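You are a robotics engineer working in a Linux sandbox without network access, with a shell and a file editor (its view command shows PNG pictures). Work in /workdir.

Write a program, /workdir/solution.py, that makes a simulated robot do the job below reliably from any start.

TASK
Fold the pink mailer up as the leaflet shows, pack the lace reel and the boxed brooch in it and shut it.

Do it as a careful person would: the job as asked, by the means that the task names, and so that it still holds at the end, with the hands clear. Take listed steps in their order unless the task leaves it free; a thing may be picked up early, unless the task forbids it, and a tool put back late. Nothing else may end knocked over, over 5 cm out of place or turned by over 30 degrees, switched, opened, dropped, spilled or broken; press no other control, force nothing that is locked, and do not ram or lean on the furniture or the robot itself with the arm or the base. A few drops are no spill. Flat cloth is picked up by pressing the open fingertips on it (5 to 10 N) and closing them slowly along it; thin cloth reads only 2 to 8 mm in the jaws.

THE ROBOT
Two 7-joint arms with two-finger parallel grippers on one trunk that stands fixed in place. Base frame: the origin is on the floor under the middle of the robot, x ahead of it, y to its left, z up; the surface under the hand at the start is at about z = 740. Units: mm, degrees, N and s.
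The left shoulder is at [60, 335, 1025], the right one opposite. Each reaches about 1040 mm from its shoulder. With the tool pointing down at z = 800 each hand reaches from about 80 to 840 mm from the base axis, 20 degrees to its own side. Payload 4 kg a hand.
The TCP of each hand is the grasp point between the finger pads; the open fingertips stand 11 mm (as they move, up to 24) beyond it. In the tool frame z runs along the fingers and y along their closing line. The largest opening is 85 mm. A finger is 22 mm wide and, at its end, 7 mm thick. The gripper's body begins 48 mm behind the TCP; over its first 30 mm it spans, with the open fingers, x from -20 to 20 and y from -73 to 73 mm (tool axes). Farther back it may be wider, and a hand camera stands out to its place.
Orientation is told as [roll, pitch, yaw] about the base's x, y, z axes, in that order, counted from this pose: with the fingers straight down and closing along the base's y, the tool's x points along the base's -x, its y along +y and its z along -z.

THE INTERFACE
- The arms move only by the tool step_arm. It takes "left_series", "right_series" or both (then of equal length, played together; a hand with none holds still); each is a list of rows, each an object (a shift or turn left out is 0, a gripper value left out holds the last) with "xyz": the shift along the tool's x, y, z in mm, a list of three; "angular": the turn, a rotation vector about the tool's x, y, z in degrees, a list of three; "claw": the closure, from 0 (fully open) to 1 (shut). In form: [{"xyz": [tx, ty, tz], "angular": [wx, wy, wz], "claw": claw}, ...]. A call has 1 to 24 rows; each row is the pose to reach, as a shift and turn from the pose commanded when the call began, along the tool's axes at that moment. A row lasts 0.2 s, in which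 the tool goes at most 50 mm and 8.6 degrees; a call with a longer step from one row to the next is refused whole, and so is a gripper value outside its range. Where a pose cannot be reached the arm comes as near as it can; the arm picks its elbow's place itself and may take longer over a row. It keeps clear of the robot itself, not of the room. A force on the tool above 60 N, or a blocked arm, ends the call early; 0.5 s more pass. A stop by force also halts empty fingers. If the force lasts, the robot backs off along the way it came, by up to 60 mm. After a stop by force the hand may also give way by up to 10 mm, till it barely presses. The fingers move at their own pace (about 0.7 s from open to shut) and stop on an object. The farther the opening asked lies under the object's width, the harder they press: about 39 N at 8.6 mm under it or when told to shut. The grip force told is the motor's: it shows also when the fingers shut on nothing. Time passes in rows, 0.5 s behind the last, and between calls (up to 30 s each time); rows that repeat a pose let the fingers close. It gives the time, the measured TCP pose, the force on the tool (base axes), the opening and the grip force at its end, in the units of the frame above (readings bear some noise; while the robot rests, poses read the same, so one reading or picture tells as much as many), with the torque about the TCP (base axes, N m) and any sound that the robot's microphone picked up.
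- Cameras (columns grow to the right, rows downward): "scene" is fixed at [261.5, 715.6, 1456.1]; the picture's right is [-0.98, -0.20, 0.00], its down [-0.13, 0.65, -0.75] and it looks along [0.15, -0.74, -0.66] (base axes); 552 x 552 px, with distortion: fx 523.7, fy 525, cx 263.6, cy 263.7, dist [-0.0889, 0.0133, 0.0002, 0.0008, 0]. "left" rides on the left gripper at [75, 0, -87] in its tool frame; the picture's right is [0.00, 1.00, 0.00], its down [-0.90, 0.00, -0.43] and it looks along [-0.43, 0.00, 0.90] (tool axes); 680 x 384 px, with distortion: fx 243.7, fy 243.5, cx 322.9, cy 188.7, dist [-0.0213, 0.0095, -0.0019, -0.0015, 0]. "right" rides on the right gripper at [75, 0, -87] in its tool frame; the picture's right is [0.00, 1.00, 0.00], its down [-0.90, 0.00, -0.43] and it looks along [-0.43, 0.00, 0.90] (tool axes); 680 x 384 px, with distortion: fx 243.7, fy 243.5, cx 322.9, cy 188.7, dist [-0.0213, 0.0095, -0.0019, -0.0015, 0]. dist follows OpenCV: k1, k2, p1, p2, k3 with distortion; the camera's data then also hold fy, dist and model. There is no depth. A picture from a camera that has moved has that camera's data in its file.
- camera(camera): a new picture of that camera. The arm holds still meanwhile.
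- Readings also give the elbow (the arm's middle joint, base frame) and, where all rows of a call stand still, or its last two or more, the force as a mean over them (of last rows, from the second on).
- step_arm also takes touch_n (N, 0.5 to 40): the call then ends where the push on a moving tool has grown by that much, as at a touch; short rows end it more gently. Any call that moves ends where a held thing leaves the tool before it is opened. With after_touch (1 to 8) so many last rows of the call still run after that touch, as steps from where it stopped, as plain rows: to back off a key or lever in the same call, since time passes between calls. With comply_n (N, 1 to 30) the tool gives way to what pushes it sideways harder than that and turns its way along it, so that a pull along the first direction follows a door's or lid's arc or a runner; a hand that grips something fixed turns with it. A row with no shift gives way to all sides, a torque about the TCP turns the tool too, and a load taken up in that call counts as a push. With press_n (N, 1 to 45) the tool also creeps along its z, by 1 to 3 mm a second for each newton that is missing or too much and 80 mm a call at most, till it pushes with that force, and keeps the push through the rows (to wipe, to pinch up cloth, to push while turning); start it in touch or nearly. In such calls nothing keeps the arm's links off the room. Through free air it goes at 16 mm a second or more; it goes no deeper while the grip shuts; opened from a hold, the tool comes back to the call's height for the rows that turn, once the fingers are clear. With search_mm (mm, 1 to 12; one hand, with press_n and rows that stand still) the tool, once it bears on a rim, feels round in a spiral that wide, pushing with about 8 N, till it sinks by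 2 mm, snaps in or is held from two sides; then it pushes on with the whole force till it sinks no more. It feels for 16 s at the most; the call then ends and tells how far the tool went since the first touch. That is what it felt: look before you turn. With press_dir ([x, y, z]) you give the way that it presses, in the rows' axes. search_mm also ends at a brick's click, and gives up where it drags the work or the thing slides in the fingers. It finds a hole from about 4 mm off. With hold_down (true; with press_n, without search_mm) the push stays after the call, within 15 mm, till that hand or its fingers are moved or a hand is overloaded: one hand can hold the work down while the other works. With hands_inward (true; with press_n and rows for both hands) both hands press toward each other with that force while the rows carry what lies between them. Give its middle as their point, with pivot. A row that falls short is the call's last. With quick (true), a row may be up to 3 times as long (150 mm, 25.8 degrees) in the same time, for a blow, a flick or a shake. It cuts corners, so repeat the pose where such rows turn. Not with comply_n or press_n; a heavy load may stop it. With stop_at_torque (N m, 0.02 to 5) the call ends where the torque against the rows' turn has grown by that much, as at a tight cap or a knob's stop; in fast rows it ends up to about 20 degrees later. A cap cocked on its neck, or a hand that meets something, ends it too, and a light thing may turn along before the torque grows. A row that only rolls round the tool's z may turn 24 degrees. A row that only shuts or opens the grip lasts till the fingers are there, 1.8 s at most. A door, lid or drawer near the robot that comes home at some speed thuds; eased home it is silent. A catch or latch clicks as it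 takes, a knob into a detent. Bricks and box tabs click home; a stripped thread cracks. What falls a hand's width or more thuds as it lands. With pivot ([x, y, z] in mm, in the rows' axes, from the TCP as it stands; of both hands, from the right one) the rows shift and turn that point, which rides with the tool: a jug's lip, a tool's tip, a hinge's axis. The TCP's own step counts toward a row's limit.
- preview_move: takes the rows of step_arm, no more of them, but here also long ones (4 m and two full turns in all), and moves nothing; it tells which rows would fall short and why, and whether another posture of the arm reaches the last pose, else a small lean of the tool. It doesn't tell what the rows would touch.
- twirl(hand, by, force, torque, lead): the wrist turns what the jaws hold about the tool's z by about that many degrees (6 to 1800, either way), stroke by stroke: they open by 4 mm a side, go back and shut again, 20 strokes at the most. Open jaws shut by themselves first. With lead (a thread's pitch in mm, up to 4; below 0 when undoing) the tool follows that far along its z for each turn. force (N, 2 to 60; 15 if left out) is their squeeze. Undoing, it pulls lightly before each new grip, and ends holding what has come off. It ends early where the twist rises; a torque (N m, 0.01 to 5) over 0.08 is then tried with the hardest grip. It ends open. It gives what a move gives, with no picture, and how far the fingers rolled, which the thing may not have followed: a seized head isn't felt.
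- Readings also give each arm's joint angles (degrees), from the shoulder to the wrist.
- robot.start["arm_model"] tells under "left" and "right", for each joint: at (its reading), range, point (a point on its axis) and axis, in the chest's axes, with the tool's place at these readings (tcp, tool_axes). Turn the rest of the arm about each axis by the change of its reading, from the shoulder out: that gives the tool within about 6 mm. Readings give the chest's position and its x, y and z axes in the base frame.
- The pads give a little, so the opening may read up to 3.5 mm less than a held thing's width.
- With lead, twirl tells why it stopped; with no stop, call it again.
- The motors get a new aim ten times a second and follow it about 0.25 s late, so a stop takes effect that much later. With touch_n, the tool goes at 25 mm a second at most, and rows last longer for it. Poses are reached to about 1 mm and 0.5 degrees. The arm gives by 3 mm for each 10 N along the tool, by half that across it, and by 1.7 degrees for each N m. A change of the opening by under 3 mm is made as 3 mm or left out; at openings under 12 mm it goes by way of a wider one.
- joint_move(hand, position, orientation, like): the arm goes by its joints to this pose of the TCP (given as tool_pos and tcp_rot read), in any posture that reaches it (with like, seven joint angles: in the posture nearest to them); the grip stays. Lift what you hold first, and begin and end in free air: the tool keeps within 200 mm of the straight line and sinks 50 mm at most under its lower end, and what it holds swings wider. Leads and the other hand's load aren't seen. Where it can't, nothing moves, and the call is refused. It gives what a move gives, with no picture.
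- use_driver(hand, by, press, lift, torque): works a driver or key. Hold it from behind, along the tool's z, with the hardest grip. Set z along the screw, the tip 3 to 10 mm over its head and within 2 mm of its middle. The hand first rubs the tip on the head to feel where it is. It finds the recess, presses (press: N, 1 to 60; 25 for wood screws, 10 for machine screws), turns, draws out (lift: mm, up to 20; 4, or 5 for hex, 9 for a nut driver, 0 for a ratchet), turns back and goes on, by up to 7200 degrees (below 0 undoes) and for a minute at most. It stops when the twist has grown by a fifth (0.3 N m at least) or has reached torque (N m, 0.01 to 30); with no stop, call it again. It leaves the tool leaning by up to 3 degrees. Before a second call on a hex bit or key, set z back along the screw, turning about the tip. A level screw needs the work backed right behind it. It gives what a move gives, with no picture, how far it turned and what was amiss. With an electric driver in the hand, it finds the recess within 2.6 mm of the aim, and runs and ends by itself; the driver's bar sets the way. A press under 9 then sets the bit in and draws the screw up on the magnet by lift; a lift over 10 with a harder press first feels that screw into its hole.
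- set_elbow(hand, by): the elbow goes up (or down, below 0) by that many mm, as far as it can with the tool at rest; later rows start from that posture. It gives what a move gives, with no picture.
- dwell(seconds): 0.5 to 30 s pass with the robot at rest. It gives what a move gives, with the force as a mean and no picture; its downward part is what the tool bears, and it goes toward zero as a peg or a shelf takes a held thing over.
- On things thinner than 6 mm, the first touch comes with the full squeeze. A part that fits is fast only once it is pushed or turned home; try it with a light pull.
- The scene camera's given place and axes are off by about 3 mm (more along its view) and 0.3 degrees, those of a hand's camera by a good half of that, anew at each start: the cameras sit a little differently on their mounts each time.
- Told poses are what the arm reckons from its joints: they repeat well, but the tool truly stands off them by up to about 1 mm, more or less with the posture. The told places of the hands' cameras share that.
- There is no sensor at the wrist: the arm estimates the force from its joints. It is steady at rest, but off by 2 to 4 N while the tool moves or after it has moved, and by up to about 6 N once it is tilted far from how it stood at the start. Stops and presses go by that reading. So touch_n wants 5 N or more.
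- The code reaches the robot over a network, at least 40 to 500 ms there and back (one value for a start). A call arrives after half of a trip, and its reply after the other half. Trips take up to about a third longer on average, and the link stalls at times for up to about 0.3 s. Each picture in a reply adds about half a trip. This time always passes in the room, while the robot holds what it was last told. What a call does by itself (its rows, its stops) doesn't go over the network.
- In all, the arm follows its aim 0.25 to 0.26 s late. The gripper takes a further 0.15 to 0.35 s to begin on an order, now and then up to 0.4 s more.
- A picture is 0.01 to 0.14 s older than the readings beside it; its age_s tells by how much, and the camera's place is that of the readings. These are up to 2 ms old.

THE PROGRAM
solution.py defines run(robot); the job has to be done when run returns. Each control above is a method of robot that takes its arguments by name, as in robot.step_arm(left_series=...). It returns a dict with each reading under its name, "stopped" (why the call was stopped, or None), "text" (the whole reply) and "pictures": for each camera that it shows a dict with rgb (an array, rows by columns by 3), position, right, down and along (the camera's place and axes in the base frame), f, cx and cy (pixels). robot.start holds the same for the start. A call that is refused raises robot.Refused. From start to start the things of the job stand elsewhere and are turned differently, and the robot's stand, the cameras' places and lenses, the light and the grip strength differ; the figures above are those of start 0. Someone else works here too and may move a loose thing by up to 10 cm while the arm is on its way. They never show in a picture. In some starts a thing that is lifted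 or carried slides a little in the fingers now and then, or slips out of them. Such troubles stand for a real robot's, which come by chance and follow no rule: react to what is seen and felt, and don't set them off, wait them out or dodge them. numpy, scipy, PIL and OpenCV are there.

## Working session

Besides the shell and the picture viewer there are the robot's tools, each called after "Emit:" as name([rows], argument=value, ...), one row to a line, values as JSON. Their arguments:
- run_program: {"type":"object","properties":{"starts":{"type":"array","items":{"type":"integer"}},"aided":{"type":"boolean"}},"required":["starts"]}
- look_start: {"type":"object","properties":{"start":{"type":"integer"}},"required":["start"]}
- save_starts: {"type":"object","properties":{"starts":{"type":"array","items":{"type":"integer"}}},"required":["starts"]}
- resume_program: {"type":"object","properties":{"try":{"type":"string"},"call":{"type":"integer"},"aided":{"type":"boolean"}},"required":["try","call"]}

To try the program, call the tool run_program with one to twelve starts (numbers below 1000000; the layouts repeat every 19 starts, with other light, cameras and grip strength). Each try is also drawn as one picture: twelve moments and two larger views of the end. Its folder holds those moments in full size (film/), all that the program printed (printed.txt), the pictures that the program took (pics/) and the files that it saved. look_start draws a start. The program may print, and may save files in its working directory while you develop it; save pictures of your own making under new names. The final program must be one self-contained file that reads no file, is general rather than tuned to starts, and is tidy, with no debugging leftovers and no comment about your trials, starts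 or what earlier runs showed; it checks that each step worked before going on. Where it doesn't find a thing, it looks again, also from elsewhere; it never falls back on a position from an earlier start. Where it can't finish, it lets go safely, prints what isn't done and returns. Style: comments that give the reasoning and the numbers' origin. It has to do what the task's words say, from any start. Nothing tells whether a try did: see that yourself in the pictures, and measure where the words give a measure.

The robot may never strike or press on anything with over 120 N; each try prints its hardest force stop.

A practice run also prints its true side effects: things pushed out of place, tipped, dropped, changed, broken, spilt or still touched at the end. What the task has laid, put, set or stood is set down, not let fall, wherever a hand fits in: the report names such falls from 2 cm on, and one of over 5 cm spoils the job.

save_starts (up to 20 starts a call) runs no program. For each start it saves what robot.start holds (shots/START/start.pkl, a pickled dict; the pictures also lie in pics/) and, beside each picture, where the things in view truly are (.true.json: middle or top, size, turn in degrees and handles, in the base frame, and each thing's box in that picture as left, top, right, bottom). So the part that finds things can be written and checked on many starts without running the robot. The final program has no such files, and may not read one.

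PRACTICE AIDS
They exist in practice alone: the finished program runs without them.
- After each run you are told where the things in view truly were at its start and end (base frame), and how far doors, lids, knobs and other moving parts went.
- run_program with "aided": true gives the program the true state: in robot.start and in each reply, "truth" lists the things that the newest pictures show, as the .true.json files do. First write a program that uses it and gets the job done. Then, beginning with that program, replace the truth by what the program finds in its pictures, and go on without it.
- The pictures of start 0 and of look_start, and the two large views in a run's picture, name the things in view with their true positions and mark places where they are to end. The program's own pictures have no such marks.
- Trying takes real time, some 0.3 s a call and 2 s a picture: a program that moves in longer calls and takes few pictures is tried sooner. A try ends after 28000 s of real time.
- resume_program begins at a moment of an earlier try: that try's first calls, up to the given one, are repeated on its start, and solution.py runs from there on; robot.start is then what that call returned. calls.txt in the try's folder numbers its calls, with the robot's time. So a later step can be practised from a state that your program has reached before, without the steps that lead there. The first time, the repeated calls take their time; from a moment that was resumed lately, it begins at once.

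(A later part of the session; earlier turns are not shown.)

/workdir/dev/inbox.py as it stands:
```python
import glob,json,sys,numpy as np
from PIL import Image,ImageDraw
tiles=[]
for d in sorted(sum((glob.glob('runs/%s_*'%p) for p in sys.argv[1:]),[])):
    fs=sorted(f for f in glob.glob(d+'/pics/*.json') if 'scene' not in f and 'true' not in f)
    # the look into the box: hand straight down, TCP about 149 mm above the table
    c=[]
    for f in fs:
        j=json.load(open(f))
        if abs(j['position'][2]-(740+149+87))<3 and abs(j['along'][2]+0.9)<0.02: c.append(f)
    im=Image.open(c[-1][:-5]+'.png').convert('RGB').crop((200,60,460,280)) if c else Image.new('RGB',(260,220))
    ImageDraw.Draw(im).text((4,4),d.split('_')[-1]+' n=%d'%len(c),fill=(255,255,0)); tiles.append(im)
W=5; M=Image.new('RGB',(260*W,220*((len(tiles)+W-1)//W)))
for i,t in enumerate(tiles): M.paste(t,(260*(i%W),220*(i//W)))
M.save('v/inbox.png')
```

View /workdir/v/inbox.png

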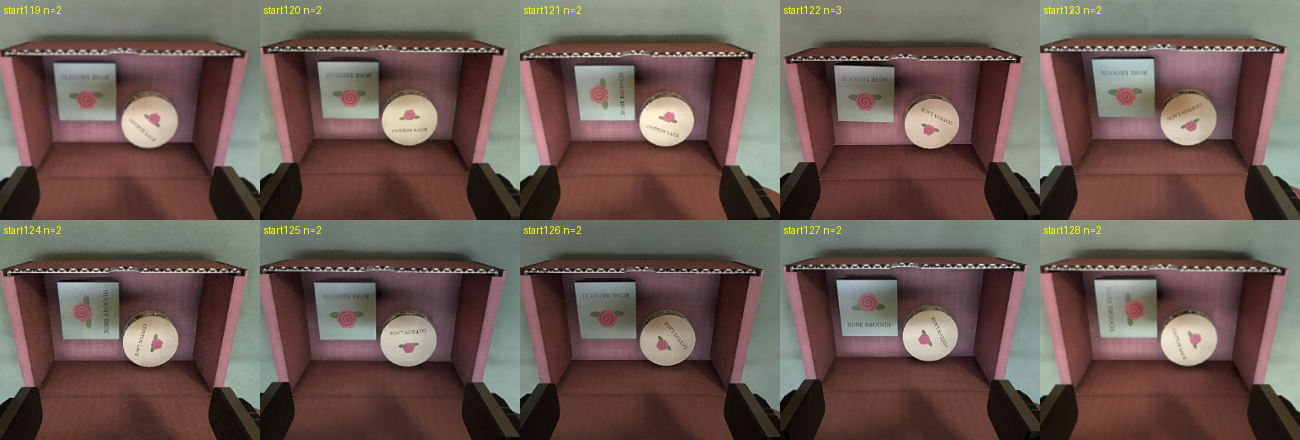

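Emit:
run_program(starts=[129,130,131,132,133,134,135,136,137])

```text
start 129: the program ran to its end; ended at 403 s after 194 calls; force stops 0; side effects: none; picture: runs/103_start129/film.png
truly, at the start (base frame, mm): pink mailer middle [471.0, -109.0, 741.0], turned -88.0 degrees; lace reel middle [468.0, 169.0, 749.0], turned -29.0 degrees; pink mailer inside top [475.0, -109.0, 743.0], turned -88.0 degrees; boxed brooch middle [509.0, -442.0, 749.0], turned -168.0 degrees; pink mailer left inner wall middle [465.0, 75.0, 741.0], turned to -0.0 degrees (shut 90.0, open 0.0); pink mailer left wall top middle [466.0, 41.0, 741.0], turned to -0.0 degrees (shut 90.0, open 0.0); pink mailer right inner wall middle [478.0, -292.0, 741.0], turned to -0.0 degrees (shut 90.0, open 0.0); pink mailer left outer wall middle [467.0, 6.0, 741.0], turned to -0.0 degrees (shut 90.0, open 0.0); pink mailer right wall top middle [477.0, -259.0, 741.0], turned to -0.0 degrees (shut 90.0, open 0.0); pink mailer left front ear middle [386.0, -9.0, 741.0], turned to -0.0 degrees (shut 90.0, open 0.0); pink mailer right front ear middle [394.0, -214.0, 741.0], turned to -0.0 degrees (shut 90.0, open 0.0); pink mailer right outer wall middle [476.0, -224.0, 741.0], turned to -0.0 degrees (shut 90.0, open 0.0); pink mailer left back ear middle [549.0, -3.0, 741.0], turned to 0.0 degrees (shut 90.0, open 0.0); pink mailer right back ear middle [557.0, -208.0, 741.0], turned to 0.0 degrees (shut 90.0, open 0.0); pink mailer left lid wing middle [632.0, -8.0, 741.0], turned to 0.0 degrees (shut 90.0, open 0.0); pink mailer front wall middle [389.0, -112.0, 741.0], turned to 0.0 degrees (shut 90.0, open 0.0)
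truly, at the end (base frame, mm): pink mailer left wall top middle [453.0, -63.0, 804.0], turned to 93.3 degrees (shut 90.0, open 0.0); pink mailer right wall top middle [451.0, -223.0, 804.0], turned to 94.3 degrees (shut 90.0, open 0.0); pink mailer left outer wall middle [453.0, -59.0, 773.0], turned to 89.6 degrees (shut 90.0, open 0.0); pink mailer right outer wall middle [451.0, -226.0, 773.0], turned to 89.6 degrees (shut 90.0, open 0.0); pink mailer right lid wing middle [452.0, -214.0, 779.0], turned to 91.8 degrees (shut 90.0, open 0.0); pink mailer left lid wing middle [454.0, -73.0, 779.0], turned to 95.8 degrees (shut 90.0, open 0.0); pink mailer right inner wall middle [451.0, -219.0, 773.0], turned to 85.1 degrees (shut 90.0, open 0.0); pink mailer lid middle [452.0, -143.0, 802.0], turned to 91.5 degrees (shut 90.0, open 0.0); pink mailer front wall middle [400.0, -142.0, 773.0], turned to 89.2 degrees (shut 90.0, open 0.0); pink mailer back wall middle [503.0, -144.0, 773.0], turned to 91.2 degrees (shut 90.0, open 0.0)
truly, parts that move: pink mailer left inner wall turns from 90 (shut) to 0 (open) degrees: -0 at the start, -0 to 110 on the way, 86 at the end; pink mailer left wall top turns from 90 (shut) to 0 (open) degrees: -0 at the start, -0.1 to 99.4 on the way, 93.3 at the end; pink mailer right inner wall turns from 90 (shut) to 0 (open) degrees: -0 at the start, -0 to 110.1 on the way, 85.1 at the end; pink mailer left outer wall turns from 90 (shut) to 0 (open) degrees: -0 at the start, -0 to 90.4 on the way, 89.6 at the end; pink mailer right wall top turns from 90 (shut) to 0 (open) degrees: -0 at the start, -0 to 99 on the way, 94.3 at the end; pink mailer left front ear turns from 90 (shut) to 0 (open) degrees: -0 at the start, -37.9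 to 165.9 on the way, 89.4 at the end; pink mailer right front ear turns from 90 (shut) to 0 (open) degrees: -0 at the start, -37.9 to 157 on the way, 89.4 at the end; pink mailer right outer wall turns from 90 (shut) to 0 (open) degrees: -0 at the start, -0 to 90.4 on the way, 89.6 at the end
The mailer is folded, packed and shut.

start 130: the program ran to its end; ended at 369 s after 188 calls; force stops 0; side effects: none; picture: runs/103_start130/film.png
truly, at the start (base frame, mm): pink mailer middle [348.0, 75.0, 741.0], turned -99.0 degrees; lace reel middle [335.0, 386.0, 749.0], turned -137.0 degrees; pink mailer inside top [352.0, 75.0, 743.0], turned -99.0 degrees; boxed brooch middle [368.0, -290.0, 749.0], turned 22.0 degrees; pink mailer right lid wing middle [496.0, -43.0, 741.0], turned to 0.0 degrees (shut 90.0, open 0.0); pink mailer right back ear middle [413.0, -38.0, 741.0], turned to 0.0 degrees (shut 90.0, open 0.0); pink mailer right inner wall middle [321.0, -107.0, 741.0], turned to -0.0 degrees (shut 90.0, open 0.0); pink mailer right wall top middle [326.0, -73.0, 741.0], turned to -0.0 degrees (shut 90.0, open 0.0); pink mailer left inner wall middle [375.0, 257.0, 741.0], turned to -0.0 degrees (shut 90.0, open 0.0); pink mailer tuck flap middle [587.0, 39.0, 741.0], turned to -0.0 degrees (shut 90.0, open 0.0); pink mailer lid middle [511.0, 51.0, 741.0], turned to -0.0 degrees (shut 90.0, open 0.0); pink mailer right outer wall middle [331.0, -39.0, 741.0], turned to -0.0 degrees (shut 90.0, open 0.0); mailer leaflet middle [775.0, -19.0, 873.0], turned -96.0 degrees; pink mailer left wall top middle [370.0, 223.0, 741.0], turned to -0.0 degrees (shut 90.0, open 0.0); pink mailer back wall middle [430.0, 63.0, 741.0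], turned to -0.0 degrees (shut 90.0, open 0.0); pink mailer left outer wall middle [365.0, 189.0, 741.0], turned to -0.0 degrees (shut 90.0, open 0.0)
truly, at the end (base frame, mm): pink mailer left wall top middle [432.0, 117.0, 804.0], turned to 93.5 degrees (shut 90.0, open 0.0); pink mailer right wall top middle [438.0, -43.0, 804.0], turned to 94.3 degrees (shut 90.0, open 0.0); pink mailer left outer wall middle [432.0, 120.0, 773.0], turned to 89.6 degrees (shut 90.0, open 0.0); pink mailer right outer wall middle [438.0, -47.0, 773.0], turned to 89.6 degrees (shut 90.0, open 0.0); pink mailer left lid wing middle [434.0, 108.0, 779.0], turned to 90.8 degrees (shut 90.0, open 0.0); pink mailer right lid wing middle [439.0, -34.0, 779.0], turned to 93.7 degrees (shut 90.0, open 0.0); pink mailer right inner wall middle [438.0, -40.0, 773.0], turned to 85.0 degrees (shut 90.0, open 0.0); pink mailer lid middle [435.0, 37.0, 802.0], turned to 91.5 degrees (shut 90.0, open 0.0); pink mailer front wall middle [383.0, 35.0, 773.0], turned to 89.2 degrees (shut 90.0, open 0.0); pink mailer back wall middle [486.0, 38.0, 773.0], turned to 91.1 degrees (shut 90.0, open 0.0); mailer leaflet middle [775.0, -19.0, 873.0], turned -96.0 degrees
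truly, parts that move: pink mailer right lid wing turns from 90 (shut) to 0 (open) degrees: 0 at the start, -0.3 to 168.8 on the way, 93.7 at the end; pink mailer right back ear turns from 90 (shut) to 0 (open) degrees: 0 at the start, -0.3 to 158.8 on the way, 89.5 at the end; pink mailer right inner wall turns from 90 (shut) to 0 (open) degrees: -0 at the start, -0 to 109.4 on the way, 85 at the end; pink mailer right wall top turns from 90 (shut) to 0 (open) degrees: -0 at the start, -0 to 99.1 on the way, 94.3 at the end; pink mailer left inner wall turns from 90 (shut) to 0 (open) degrees: -0 at the start, -0 to 110.3 on the way, 85.8 at the end; pink mailer tuck flap turns from 90 (shut) to 0 (open) degrees: -0 at the start, -0.3 to 115.9 on the way, 88.1 at the end; pink mailer lid turns from 90 (shut) to 0 (open) degrees: -0 at the start, -0.1 to 91.5 on the way, 91.5 at the end; pink mailer right outer wall turns from 90 (shut) to 0 (open) degrees: -0 at the start, -0 to 90.4 on the way, 89.6 at the end
The mailer is folded, packed and shut.

start 131: the program ran to its end; ended at 461 s after 190 calls; force stops 0; side effects: none; picture: runs/103_start131/film.png
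truly, at the start (base frame, mm): pink mailer middle [367.0, -170.0, 741.0], turned -107.0 degrees; lace reel middle [389.0, 207.0, 749.0], turned 157.0 degrees; pink mailer inside top [370.0, -172.0, 743.0], turned -107.0 degrees; boxed brooch middle [427.0, -451.0, 749.0], turned 83.0 degrees; pink mailer left inner wall middle [420.0, 6.0, 741.0], turned to -0.0 degrees (shut 90.0, open 0.0); pink mailer left wall top middle [410.0, -27.0, 741.0], turned to -0.0 degrees (shut 90.0, open 0.0); pink mailer left outer wall middle [400.0, -60.0, 741.0], turned to -0.0 degrees (shut 90.0, open 0.0); pink mailer left front ear middle [318.0, -49.0, 741.0], turned to -0.0 degrees (shut 90.0, open 0.0); pink mailer left back ear middle [474.0, -96.0, 741.0], turned to 0.0 degrees (shut 90.0, open 0.0); pink mailer front wall middle [288.0, -146.0, 741.0], turned to 0.0 degrees (shut 90.0, open 0.0); pink mailer back wall middle [446.0, -194.0, 741.0], turned to -0.0 degrees (shut 90.0, open 0.0); pink mailer left lid wing middle [551.0, -127.0, 741.0], turned to 0.0 degrees (shut 90.0, open 0.0); pink mailer right lid wing middle [496.0, -309.0, 741.0], turned to 0.0 degrees (shut 90.0, open 0.0); pink mailer right back ear middle [415.0, -292.0, 741.0], turned to 0.0 degrees (shut 90.0, open 0.0); pink mailer right inner wall middle [313.0, -346.0, 741.0], turned to -0.0 degrees (shut 90.0, open 0.0); pink mailer right wall top middle [323.0, -314.0, 741.0], turned to -0.0 degrees (shut 90.0, open 0.0)
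truly, at the end (base frame, mm): pink mailer left wall top middle [428.0, -39.0, 804.0], turned to 93.7 degrees (shut 90.0, open 0.0); pink mailer right wall top middle [429.0, -199.0, 804.0], turned to 90.8 degrees (shut 90.0, open 0.0); pink mailer left outer wall middle [428.0, -35.0, 773.0], turned to 89.6 degrees (shut 90.0, open 0.0); pink mailer right outer wall middle [429.0, -202.0, 773.0], turned to 89.6 degrees (shut 90.0, open 0.0); pink mailer left lid wing middle [430.0, -49.0, 779.0], turned to 94.7 degrees (shut 90.0, open 0.0); pink mailer right lid wing middle [431.0, -189.0, 779.0], turned to 93.8 degrees (shut 90.0, open 0.0); pink mailer left inner wall middle [428.0, -43.0, 773.0], turned to 85.6 degrees (shut 90.0, open 0.0); pink mailer right inner wall middle [429.0, -195.0, 774.0], turned to 88.5 degrees (shut 90.0, open 0.0); pink mailer lid middle [429.0, -119.0, 802.0], turned to 91.5 degrees (shut 90.0, open 0.0); pink mailer front wall middle [377.0, -119.0, 773.0], turned to 89.3 degrees (shut 90.0, open 0.0); pink mailer tuck flap middle [380.0, -119.0, 772.0], turned to 88.1 degrees (shut 90.0, open 0.0); pink mailer back wall middle [480.0, -119.0, 773.0], turned to 91.1 degrees (shut 90.0, open 0.0); mailer leaflet middle [762.0, -151.0, 873.0], turned -84.0 degrees
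truly, parts that move: pink mailer left inner wall turns from 90 (shut) to 0 (open) degrees: -0 at the start, -0 to 110.1 on the way, 85.6 at the end; pink mailer left wall top turns from 90 (shut) to 0 (open) degrees: -0 at the start, -0 to 98.8 on the way, 93.7 at the end; pink mailer left outer wall turns from 90 (shut) to 0 (open) degrees: -0 at the start, -0 to 90.2 on the way, 89.6 at the end; pink mailer left front ear turns from 90 (shut) to 0 (open) degrees: -0 at the start, -38.7 to 163 on the way, 89.4 at the end; pink mailer left back ear turns from 90 (shut) to 0 (open) degrees: 0 at the start, -0.6 to 161.6 on the way, 89.5 at the end; pink mailer front wall turns from 90 (shut) to 0 (open) degrees: 0 at the start, 0 to 143.7 on the way, 89.3 at the end; pink mailer back wall turns from 90 (shut) to 0 (open) degrees: -0 at the start, -0 to 91.2 on the way, 91.1 at the end; pink mailer left lid wing turns from 90 (shut) to 0 (open) degrees: 0 at the start, 0 to 167.8 on the way, 94.7 at the end
The mailer is folded, packed and shut.

start 132: the program ran to its end; ended at 429 s after 198 calls; force stops 0; side effects: none; picture: runs/103_start132/film.png
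truly, at the start (base frame, mm): pink mailer middle [453.0, 60.0, 741.0], turned -85.0 degrees; lace reel middle [420.0, 344.0, 749.0], turned -163.0 degrees; pink mailer inside top [457.0, 60.0, 743.0], turned -85.0 degrees; boxed brooch middle [457.0, -352.0, 749.0], turned -139.0 degrees; pink mailer left wall top middle [440.0, 209.0, 741.0], turned to -0.0 degrees (shut 90.0, open 0.0); pink mailer left inner wall middle [437.0, 243.0, 741.0], turned to -0.0 degrees (shut 90.0, open 0.0); pink mailer left back ear middle [526.0, 169.0, 741.0], turned to 0.0 degrees (shut 90.0, open 0.0); pink mailer left outer wall middle [443.0, 175.0, 741.0], turned to -0.0 degrees (shut 90.0, open 0.0); pink mailer left lid wing middle [609.0, 169.0, 741.0], turned to 0.0 degrees (shut 90.0, open 0.0); pink mailer left front ear middle [363.0, 155.0, 741.0], turned to -0.0 degrees (shut 90.0, open 0.0); pink mailer back wall middle [536.0, 67.0, 741.0], turned to -0.0 degrees (shut 90.0, open 0.0); pink mailer right inner wall middle [468.0, -123.0, 741.0], turned to -0.0 degrees (shut 90.0, open 0.0); pink mailer right wall top middle [466.0, -89.0, 741.0], turned to -0.0 degrees (shut 90.0, open 0.0); pink mailer lid middle [617.0, 74.0, 741.0], turned to -0.0 degrees (shut 90.0, open 0.0); pink mailer right outer wall middle [463.0, -54.0, 741.0], turned to -0.0 degrees (shut 90.0, open 0.0); pink mailer right back ear middle [543.0, -35.0, 741.0], turned to 0.0 degrees (shut 90.0, open 0.0)
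truly, at the end (base frame, mm): pink mailer left wall top middle [431.0, 77.0, 804.0], turned to 94.5 degrees (shut 90.0, open 0.0); pink mailer right wall top middle [430.0, -84.0, 804.0], turned to 94.1 degrees (shut 90.0, open 0.0); pink mailer left outer wall middle [431.0, 80.0, 773.0], turned to 89.6 degrees (shut 90.0, open 0.0); pink mailer right outer wall middle [430.0, -87.0, 773.0], turned to 89.6 degrees (shut 90.0, open 0.0); pink mailer left lid wing middle [433.0, 66.0, 779.0], turned to 94.8 degrees (shut 90.0, open 0.0); pink mailer right lid wing middle [432.0, -74.0, 779.0], turned to 93.5 degrees (shut 90.0, open 0.0); pink mailer right inner wall middle [430.0, -80.0, 773.0], turned to 85.2 degrees (shut 90.0, open 0.0); pink mailer lid middle [431.0, -4.0, 802.0], turned to 91.4 degrees (shut 90.0, open 0.0); pink mailer front wall middle [379.0, -3.0, 773.0], turned to 89.2 degrees (shut 90.0, open 0.0); pink mailer tuck flap middle [382.0, -3.0, 772.0], turned to 88.1 degrees (shut 90.0, open 0.0); pink mailer back wall middle [481.0, -4.0, 773.0], turned to 91.2 degrees (shut 90.0, open 0.0)
truly, parts that move: pink mailer left wall top turns from 90 (shut) to 0 (open) degrees: -0 at the start, -0 to 99.3 on the way, 94.5 at the end; pink mailer left inner wall turns from 90 (shut) to 0 (open) degrees: -0 at the start, -0 to 109 on the way, 84.8 at the end; pink mailer left back ear turns from 90 (shut) to 0 (open) degrees: 0 at the start, -0.3 to 160.2 on the way, 89.5 at the end; pink mailer left outer wall turns from 90 (shut) to 0 (open) degrees: -0 at the start, -0 to 90.4 on the way, 89.6 at the end; pink mailer left lid wing turns from 90 (shut) to 0 (open) degrees: 0 at the start, 0 to 166.8 on the way, 94.8 at the end; pink mailer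 left front ear turns from 90 (shut) to 0 (open) degrees: -0 at the start, -38.4 to 165.8 on the way, 89.4 at the end; pink mailer back wall turns from 90 (shut) to 0 (open) degrees: -0 at the start, -0 to 91.2 on the way, 91.2 at the end; pink mailer right inner wall turns from 90 (shut) to 0 (open) degrees: -0 at the start, -0 to 109.7 on the way, 85.2 at the end
The mailer is folded, packed and shut.

start 133: the program ran to its end; ended at 397 s after 188 calls; force stops 0; side effects: none; picture: runs/103_start133/film.png
truly, at the start (base frame, mm): pink mailer middle [376.0, -24.0, 741.0], turned -91.0 degrees; lace reel middle [366.0, 316.0, 749.0], turned -76.0 degrees; pink mailer inside top [380.0, -24.0, 743.0], turned -91.0 degrees; boxed brooch middle [427.0, -339.0, 749.0], turned 124.0 degrees; pink mailer left back ear middle [459.0, 77.0, 741.0], turned to 0.0 degrees (shut 90.0, open 0.0); pink mailer left wall top middle [378.0, 126.0, 741.0], turned to -0.0 degrees (shut 90.0, open 0.0); pink mailer left outer wall middle [378.0, 91.0, 741.0], turned to -0.0 degrees (shut 90.0, open 0.0); pink mailer left inner wall middle [379.0, 160.0, 741.0], turned to -0.0 degrees (shut 90.0, open 0.0); pink mailer left lid wing middle [542.0, 68.0, 741.0], turned to 0.0 degrees (shut 90.0, open 0.0); pink mailer back wall middle [459.0, -26.0, 741.0], turned to -0.0 degrees (shut 90.0, open 0.0); pink mailer left front ear middle [296.0, 80.0, 741.0], turned to -0.0 degrees (shut 90.0, open 0.0); pink mailer right inner wall middle [373.0, -208.0, 741.0], turned to -0.0 degrees (shut 90.0, open 0.0); pink mailer right wall top middle [373.0, -174.0, 741.0], turned to -0.0 degrees (shut 90.0, open 0.0); pink mailer lid middle [540.0, -27.0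, 741.0], turned to -0.0 degrees (shut 90.0, open 0.0); pink mailer right outer wall middle [374.0, -139.0, 741.0], turned to -0.0 degrees (shut 90.0, open 0.0); pink mailer right back ear middle [455.0, -128.0, 741.0], turned to 0.0 degrees (shut 90.0, open 0.0)
truly, at the end (base frame, mm): pink mailer right wall top middle [431.0, -88.0, 804.0], turned to 94.4 degrees (shut 90.0, open 0.0); pink mailer left wall top middle [433.0, 72.0, 804.0], turned to 93.5 degrees (shut 90.0, open 0.0); pink mailer right outer wall middle [431.0, -92.0, 773.0], turned to 89.6 degrees (shut 90.0, open 0.0); pink mailer left outer wall middle [433.0, 75.0, 773.0], turned to 89.6 degrees (shut 90.0, open 0.0); pink mailer right lid wing middle [432.0, -78.0, 779.0], turned to 95.1 degrees (shut 90.0, open 0.0); pink mailer right inner wall middle [431.0, -85.0, 773.0], turned to 85.0 degrees (shut 90.0, open 0.0); pink mailer left lid wing middle [434.0, 63.0, 779.0], turned to 93.1 degrees (shut 90.0, open 0.0); pink mailer lid middle [432.0, -8.0, 802.0], turned to 91.5 degrees (shut 90.0, open 0.0); pink mailer front wall middle [380.0, -8.0, 773.0], turned to 89.2 degrees (shut 90.0, open 0.0); pink mailer back wall middle [483.0, -9.0, 773.0], turned to 91.1 degrees (shut 90.0, open 0.0)
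truly, parts that move: pink mailer left back ear turns from 90 (shut) to 0 (open) degrees: 0 at the start, -0.1 to 159.8 on the way, 89.5 at the end; pink mailer left wall top turns from 90 (shut) to 0 (open) degrees: -0 at the start, -0.2 to 98.8 on the way, 93.5 at the end; pink mailer left outer wall turns from 90 (shut) to 0 (open) degrees: -0 at the start, -0 to 90.2 on the way, 89.6 at the end; pink mailer left inner wall turns from 90 (shut) to 0 (open) degrees: -0 at the start, -0 to 109.8 on the way, 85.8 at the end; pink mailer left lid wing turns from 90 (shut) to 0 (open) degrees: 0 at the start, 0 to 166.3 on the way, 93.1 at the end; pink mailer back wall turns from 90 (shut) to 0 (open) degrees: -0 at the start, -0 to 91.2 on the way, 91.1 at the end; pink mailer left front ear turns from 90 (shut) to 0 (open) degrees: -0 at the start, -39.8 to 167.6 on the way, 89.4 at the end; pink mailer right inner wall turns from 90 (shut) to 0 (open) degrees: -0 at the start, -0 to 110.3 on the way, 85 at the end
The mailer is folded, packed and shut.

start 134: the program ran to its end; ended at 424 s after 187 calls; force stops 0; side effects: none; picture: runs/103_start134/film.png
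truly, at the start (base frame, mm): pink mailer middle [472.0, 30.0, 741.0], turned -93.0 degrees; lace reel middle [445.0, 295.0, 749.0], turned -7.0 degrees; pink mailer inside top [476.0, 30.0, 743.0], turned -93.0 degrees; boxed brooch middle [456.0, -354.0, 749.0], turned 83.0 degrees; pink mailer left wall top middle [480.0, 180.0, 741.0], turned to -0.0 degrees (shut 90.0, open 0.0); pink mailer left inner wall middle [481.0, 214.0, 741.0], turned to -0.0 degrees (shut 90.0, open 0.0); pink mailer right inner wall middle [462.0, -153.0, 741.0], turned to -0.0 degrees (shut 90.0, open 0.0); pink mailer right wall top middle [464.0, -119.0, 741.0], turned to -0.0 degrees (shut 90.0, open 0.0); pink mailer left outer wall middle [478.0, 145.0, 741.0], turned to -0.0 degrees (shut 90.0, open 0.0); pink mailer right outer wall middle [466.0, -85.0, 741.0], turned to -0.0 degrees (shut 90.0, open 0.0); pink mailer left back ear middle [559.0, 128.0, 741.0], turned to 0.0 degrees (shut 90.0, open 0.0); pink mailer right front ear middle [385.0, -68.0, 741.0], turned to -0.0 degrees (shut 90.0, open 0.0); pink mailer left front ear middle [396.0, 137.0, 741.0], turned to -0.0 degrees (shut 90.0, open 0.0); pink mailer right back ear middle [548.0, -76.0, 741.0], turned to 0.0 degrees (shut 90.0, open 0.0); pink mailer left lid wing middle [641.0, 116.0, 741.0], turned to 0.0 degrees (shut 90.0, open 0.0); pink mailer back wall middle [555.0, 26.0, 741.0], turned to -0.0 degrees (shut 90.0, open 0.0)
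truly, at the end (base frame, mm): pink mailer right wall top middle [432.0, -114.0, 804.0], turned to 94.2 degrees (shut 90.0, open 0.0); pink mailer left wall top middle [434.0, 46.0, 804.0], turned to 93.2 degrees (shut 90.0, open 0.0); pink mailer right outer wall middle [432.0, -118.0, 773.0], turned to 89.6 degrees (shut 90.0, open 0.0); pink mailer left outer wall middle [434.0, 49.0, 773.0], turned to 89.6 degrees (shut 90.0, open 0.0); pink mailer right lid wing middle [434.0, -105.0, 779.0], turned to 94.2 degrees (shut 90.0, open 0.0); pink mailer left lid wing middle [436.0, 37.0, 779.0], turned to 92.3 degrees (shut 90.0, open 0.0); pink mailer right inner wall middle [432.0, -111.0, 773.0], turned to 85.1 degrees (shut 90.0, open 0.0); pink mailer left inner wall middle [434.0, 42.0, 773.0], turned to 86.1 degrees (shut 90.0, open 0.0); pink mailer lid middle [433.0, -34.0, 802.0], turned to 91.5 degrees (shut 90.0, open 0.0); pink mailer front wall middle [381.0, -34.0, 773.0], turned to 89.2 degrees (shut 90.0, open 0.0); pink mailer tuck flap middle [384.0, -34.0, 772.0], turned to 88.1 degrees (shut 90.0, open 0.0); pink mailer back wall middle [484.0, -35.0, 773.0], turned to 91.1 degrees (shut 90.0, open 0.0)
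truly, parts that move: pink mailer left wall top turns from 90 (shut) to 0 (open) degrees: -0 at the start, -0.1 to 99.2 on the way, 93.2 at the end; pink mailer left inner wall turns from 90 (shut) to 0 (open) degrees: -0 at the start, -0 to 109.9 on the way, 86.1 at the end; pink mailer right inner wall turns from 90 (shut) to 0 (open) degrees: -0 at the start, -0 to 109.1 on the way, 85.1 at the end; pink mailer right wall top turns from 90 (shut) to 0 (open) degrees: -0 at the start, -0 to 99.3 on the way, 94.2 at the end; pink mailer left outer wall turns from 90 (shut) to 0 (open) degrees: -0 at the start, -0 to 90.4 on the way, 89.6 at the end; pink mailer right outer wall turns from 90 (shut) to 0 (open) degrees: -0 at the start, -0 to 90.4 on the way, 89.6 at the end; pink mailer left back ear turns from 90 (shut) to 0 (open) degrees: 0 at the start, -0.7 to 162 on the way, 89.5 at the end; pink mailer right front ear turns from 90 (shut) to 0 (open) degrees: -0 at the start, -39.5 to 156.4 on the way, 89.4 at the end
The mailer is folded, packed and shut.

start 135: the program ran to its end; ended at 420 s after 215 calls; force stops 0; side effects: none; picture: runs/103_start135/film.png
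truly, at the start (base frame, mm): pink mailer middle [392.0, 73.0, 741.0], turned -138.0 degrees; lace reel middle [313.0, 259.0, 749.0], turned 170.0 degrees; pink mailer inside top [395.0, 70.0, 743.0], turned -138.0 degrees; boxed brooch middle [352.0, -366.0, 749.0], turned -66.0 degrees; pink mailer tuck flap middle [556.0, -106.0, 741.0], turned to -0.0 degrees (shut 90.0, open 0.0); pink mailer right lid wing middle [433.0, -113.0, 741.0], turned to 0.0 degrees (shut 90.0, open 0.0); pink mailer lid middle [503.0, -49.0, 741.0], turned to -0.0 degrees (shut 90.0, open 0.0); pink mailer left inner wall middle [528.0, 197.0, 741.0], turned to -0.0 degrees (shut 90.0, open 0.0); pink mailer left wall top middle [503.0, 174.0, 741.0], turned to -0.0 degrees (shut 90.0, open 0.0); pink mailer left outer wall middle [477.0, 150.0, 741.0], turned to -0.0 degrees (shut 90.0, open 0.0); pink mailer left front ear middle [413.0, 202.0, 741.0], turned to -0.0 degrees (shut 90.0, open 0.0); mailer leaflet middle [737.0, -5.0, 873.0], turned -94.0 degrees; pink mailer left lid wing middle [573.0, 16.0, 741.0], turned to 0.0 degrees (shut 90.0, open 0.0); pink mailer left back ear middle [523.0, 82.0, 741.0], turned to 0.0 degrees (shut 90.0, open 0.0); pink mailer back wall middle [449.0, 11.0, 741.0], turned to -0.0 degrees (shut 90.0, open 0.0); pink mailer right back ear middle [372.0, -57.0, 741.0], turned to 0.0 degrees (shut 90.0, open 0.0)
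truly, at the end (base frame, mm): pink mailer right wall top middle [440.0, -136.0, 804.0], turned to 94.1 degrees (shut 90.0, open 0.0); pink mailer left wall top middle [438.0, 25.0, 804.0], turned to 93.6 degrees (shut 90.0, open 0.0); pink mailer right outer wall middle [440.0, -139.0, 773.0], turned to 89.6 degrees (shut 90.0, open 0.0); pink mailer left outer wall middle [438.0, 28.0, 773.0], turned to 89.6 degrees (shut 90.0, open 0.0); pink mailer right lid wing middle [441.0, -126.0, 779.0], turned to 93.5 degrees (shut 90.0, open 0.0); pink mailer right inner wall middle [440.0, -132.0, 773.0], turned to 85.2 degrees (shut 90.0, open 0.0); pink mailer left lid wing middle [440.0, 16.0, 779.0], turned to 92.6 degrees (shut 90.0, open 0.0); pink mailer lid middle [439.0, -55.0, 802.0], turned to 91.5 degrees (shut 90.0, open 0.0); pink mailer front wall middle [387.0, -56.0, 773.0], turned to 89.2 degrees (shut 90.0, open 0.0); pink mailer back wall middle [490.0, -55.0, 773.0], turned to 91.1 degrees (shut 90.0, open 0.0); mailer leaflet middle [737.0, -5.0, 873.0], turned -94.0 degrees
truly, parts that move: pink mailer tuck flap turns from 90 (shut) to 0 (open) degrees: -0 at the start, -0.7 to 115.3 on the way, 88.1 at the end; pink mailer right lid wing turns from 90 (shut) to 0 (open) degrees: 0 at the start, -0.4 to 167.6 on the way, 93.5 at the end; pink mailer lid turns from 90 (shut) to 0 (open) degrees: -0 at the start, -0.7 to 91.5 on the way, 91.5 at the end; pink mailer left inner wall turns from 90 (shut) to 0 (open) degrees: -0 at the start, -0 to 110.5 on the way, 85.7 at the end; pink mailer left wall top turns from 90 (shut) to 0 (open) degrees: -0 at the start, -0 to 98.9 on the way, 93.6 at the end; pink mailer left outer wall turns from 90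 (shut) to 0 (open) degrees: -0 at the start, -0 to 90.4 on the way, 89.6 at the end; pink mailer left front ear turns from 90 (shut) to 0 (open) degrees: -0 at the start, -39.8 to 166.2 on the way, 89.4 at the end; pink mailer left lid wing turns from 90 (shut) to 0 (open) degrees: 0 at the start, 0 to 166.6 on the way, 92.6 at the end
The mailer is folded, packed and shut.

start 136: the program ran to its end; ended at 387 s after 193 calls; force stops 0; side effects: none; picture: runs/103_start136/film.png
truly, at the start (base frame, mm): pink mailer middle [433.0, 31.0, 741.0], turned -94.0 degrees; lace reel middle [435.0, 324.0, 749.0], turned 53.0 degrees; pink mailer inside top [437.0, 30.0, 743.0], turned -94.0 degrees; boxed brooch middle [514.0, -252.0, 749.0], turned -164.0 degrees; pink mailer left inner wall middle [446.0, 214.0, 741.0], turned to -0.0 degrees (shut 90.0, open 0.0); pink mailer left wall top middle [444.0, 180.0, 741.0], turned to -0.0 degrees (shut 90.0, open 0.0); pink mailer left back ear middle [522.0, 127.0, 741.0], turned to 0.0 degrees (shut 90.0, open 0.0); pink mailer left outer wall middle [441.0, 145.0, 741.0], turned to -0.0 degrees (shut 90.0, open 0.0); pink mailer left lid wing middle [604.0, 113.0, 741.0], turned to 0.0 degrees (shut 90.0, open 0.0); pink mailer left front ear middle [359.0, 139.0, 741.0], turned to -0.0 degrees (shut 90.0, open 0.0); pink mailer right back ear middle [507.0, -78.0, 741.0], turned to 0.0 degrees (shut 90.0, open 0.0); pink mailer right inner wall middle [419.0, -153.0, 741.0], turned to -0.0 degrees (shut 90.0, open 0.0); pink mailer right wall top middle [422.0, -119.0, 741.0], turned to -0.0 degrees (shut 90.0, open 0.0); pink mailer right lid wing middle [590.0, -76.0, 741.0],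 turned to 0.0 degrees (shut 90.0, open 0.0); pink mailer right outer wall middle [424.0, -84.0, 741.0], turned to -0.0 degrees (shut 90.0, open 0.0); pink mailer back wall middle [516.0, 25.0, 741.0], turned to -0.0 degrees (shut 90.0, open 0.0)
truly, at the end (base frame, mm): pink mailer right wall top middle [452.0, -43.0, 804.0], turned to 94.0 degrees (shut 90.0, open 0.0); pink mailer left wall top middle [449.0, 117.0, 804.0], turned to 94.0 degrees (shut 90.0, open 0.0); pink mailer right outer wall middle [452.0, -47.0, 773.0], turned to 89.6 degrees (shut 90.0, open 0.0); pink mailer left outer wall middle [449.0, 120.0, 773.0], turned to 89.6 degrees (shut 90.0, open 0.0); pink mailer right lid wing middle [453.0, -33.0, 779.0], turned to 95.1 degrees (shut 90.0, open 0.0); pink mailer left lid wing middle [450.0, 107.0, 779.0], turned to 93.9 degrees (shut 90.0, open 0.0); pink mailer right inner wall middle [451.0, -40.0, 773.0], turned to 85.4 degrees (shut 90.0, open 0.0); pink mailer lid middle [450.0, 37.0, 802.0], turned to 91.5 degrees (shut 90.0, open 0.0); pink mailer front wall middle [398.0, 36.0, 773.0], turned to 89.2 degrees (shut 90.0, open 0.0); pink mailer tuck flap middle [401.0, 36.0, 772.0], turned to 88.1 degrees (shut 90.0, open 0.0); pink mailer back wall middle [501.0, 38.0, 773.0], turned to 91.2 degrees (shut 90.0, open 0.0)
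truly, parts that move: pink mailer left inner wall turns from 90 (shut) to 0 (open) degrees: -0 at the start, -0 to 110.3 on the way, 85.3 at the end; pink mailer left wall top turns from 90 (shut) to 0 (open) degrees: -0 at the start, -0 to 98.5 on the way, 94 at the end; pink mailer left back ear turns from 90 (shut) to 0 (open) degrees: 0 at the start, 0 to 160.3 on the way, 89.5 at the end; pink mailer left outer wall turns from 90 (shut) to 0 (open) degrees: -0 at the start, -0 to 90.3 on the way, 89.6 at the end; pink mailer left lid wing turns from 90 (shut) to 0 (open) degrees: 0 at the start, 0 to 166.6 on the way, 93.9 at the end; pink mailer left front ear turns from 90 (shut) to 0 (open) degrees: -0 at the start, -38.4 to 163 on the way, 89.4 at the end; pink mailer right back ear turns from 90 (shut) to 0 (open) degrees: 0 at the start, -0.1 to 159.3 on the way, 89.5 at the end; pink mailer right inner wall turns from 90 (shut) to 0 (open) degrees: -0 at the start, -0 to 110.3 on the way, 85.4 at the end
The mailer is folded, packed and shut.

start 137: the program ran to its end; ended at 411 s after 192 calls; force stops 0; side effects: none; picture: runs/103_start137/film.png
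truly, at the start (base frame, mm): pink mailer middle [507.0, -117.0, 741.0], turned -54.0 degrees; lace reel middle [497.0, 168.0, 749.0], turned -171.0 degrees; pink mailer inside top [511.0, -114.0, 743.0], turned -54.0 degrees; boxed brooch middle [546.0, -477.0, 749.0], turned 76.0 degrees; pink mailer left inner wall middle [399.0, 32.0, 741.0], turned to -0.0 degrees (shut 90.0, open 0.0); pink mailer left wall top middle [419.0, 5.0, 741.0], turned to -0.0 degrees (shut 90.0, open 0.0); pink mailer left back ear middle [513.0, 14.0, 741.0], turned to 0.0 degrees (shut 90.0, open 0.0); pink mailer left outer wall middle [440.0, -23.0, 741.0], turned to -0.0 degrees (shut 90.0, open 0.0); pink mailer left lid wing middle [584.0, 57.0, 741.0], turned to 0.0 degrees (shut 90.0, open 0.0); pink mailer right inner wall middle [615.0, -265.0, 741.0], turned to -0.0 degrees (shut 90.0, open 0.0); pink mailer right front ear middle [502.0, -247.0, 741.0], turned to -0.0 degrees (shut 90.0, open 0.0); pink mailer right wall top middle [595.0, -238.0, 741.0], turned to -0.0 degrees (shut 90.0, open 0.0); pink mailer left front ear middle [381.0, -81.0, 741.0], turned to -0.0 degrees (shut 90.0, open 0.0); pink mailer back wall middle [575.0, -68.0, 741.0], turned to -0.0 degrees (shut 90.0, open 0.0); pink mailer right outer wall middle [575.0, -210.0, 741.0], turned to -0.0 degrees (shut 90.0, open 0.0); pink mailer lid middle [640.0, -20.0, 741.0], turned to -0.0 degrees (shut 90.0, open 0.0)
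truly, at the end (base frame, mm): pink mailer right wall top middle [501.0, -237.0, 804.0], turned to 94.3 degrees (shut 90.0, open 0.0); pink mailer left wall top middle [503.0, -76.0, 804.0], turned to 93.1 degrees (shut 90.0, open 0.0); pink mailer right outer wall middle [501.0, -240.0, 773.0], turned to 89.6 degrees (shut 90.0, open 0.0); pink mailer left outer wall middle [503.0, -73.0, 773.0], turned to 89.6 degrees (shut 90.0, open 0.0); pink mailer right lid wing middle [503.0, -226.0, 779.0], turned to 94.8 degrees (shut 90.0, open 0.0); pink mailer right inner wall middle [501.0, -233.0, 773.0], turned to 85.0 degrees (shut 90.0, open 0.0); pink mailer left lid wing middle [504.0, -85.0, 779.0], turned to 92.0 degrees (shut 90.0, open 0.0); pink mailer lid middle [502.0, -156.0, 802.0], turned to 91.5 degrees (shut 90.0, open 0.0); pink mailer front wall middle [450.0, -156.0, 773.0], turned to 89.2 degrees (shut 90.0, open 0.0); pink mailer tuck flap middle [453.0, -156.0, 772.0], turned to 88.1 degrees (shut 90.0, open 0.0); pink mailer back wall middle [553.0, -157.0, 773.0], turned to 91.1 degrees (shut 90.0, open 0.0)
truly, parts that move: pink mailer left inner wall turns from 90 (shut) to 0 (open) degrees: -0 at the start, -0 to 110.7 on the way, 86.2 at the end; pink mailer left wall top turns from 90 (shut) to 0 (open) degrees: -0 at the start, -0 to 99.5 on the way, 93.1 at the end; pink mailer left back ear turns from 90 (shut) to 0 (open) degrees: 0 at the start, -0.4 to 159.3 on the way, 89.5 at the end; pink mailer left outer wall turns from 90 (shut) to 0 (open) degrees: -0 at the start, -0 to 90.4 on the way, 89.6 at the end; pink mailer left lid wing turns from 90 (shut) to 0 (open) degrees: 0 at the start, 0 to 164.6 on the way, 92 at the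 end; pink mailer right inner wall turns from 90 (shut) to 0 (open) degrees: -0 at the start, -0 to 110.2 on the way, 85 at the end; pink mailer right front ear turns from 90 (shut) to 0 (open) degrees: -0 at the start, -36.6 to 159.2 on the way, 89.4 at the end; pink mailer right wall top turns from 90 (shut) to 0 (open) degrees: -0 at the start, -0 to 98 on the way, 94.3 at the end
The mailer is folded, packed and shut.
```

```bash
cd /workdir && cmp solution.py cand_102.py && echo SAME && python -m py_compile solution.py && wc -l solution.py && python dev/inbox.py 103; grep -nE "open\(|pickle|np\.load|np\.save|imwrite|truth|imread" solution.py; ls -d */ | head -30
```

```text
SAME
1596 solution.py
__pycache__/
dev/
pics/
runs/
shots/
src/
src_070/
src_071/
src_079/
src_084/
src_090/
src_096/
src_102/
start0/
v/
```

View /workdir/v/inbox.png

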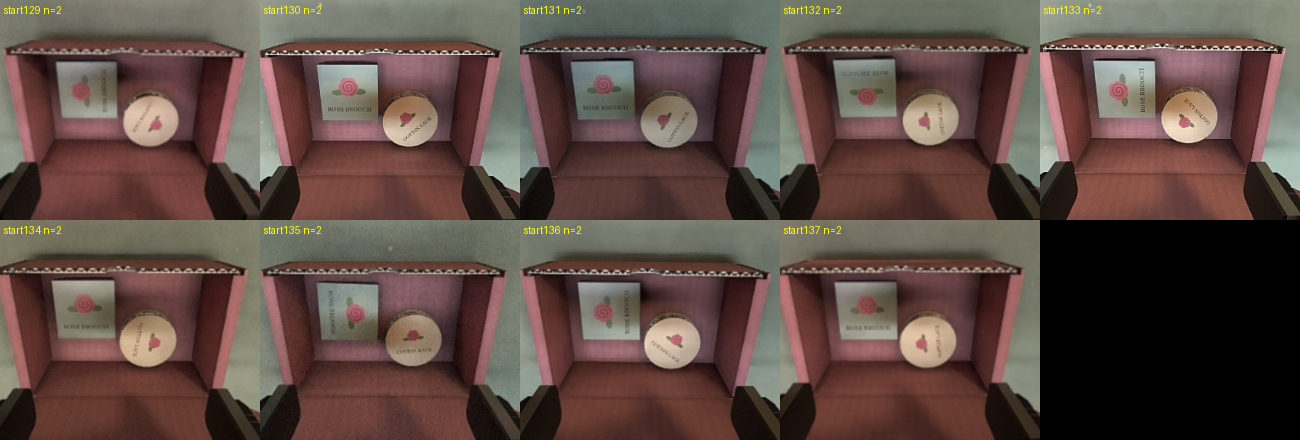

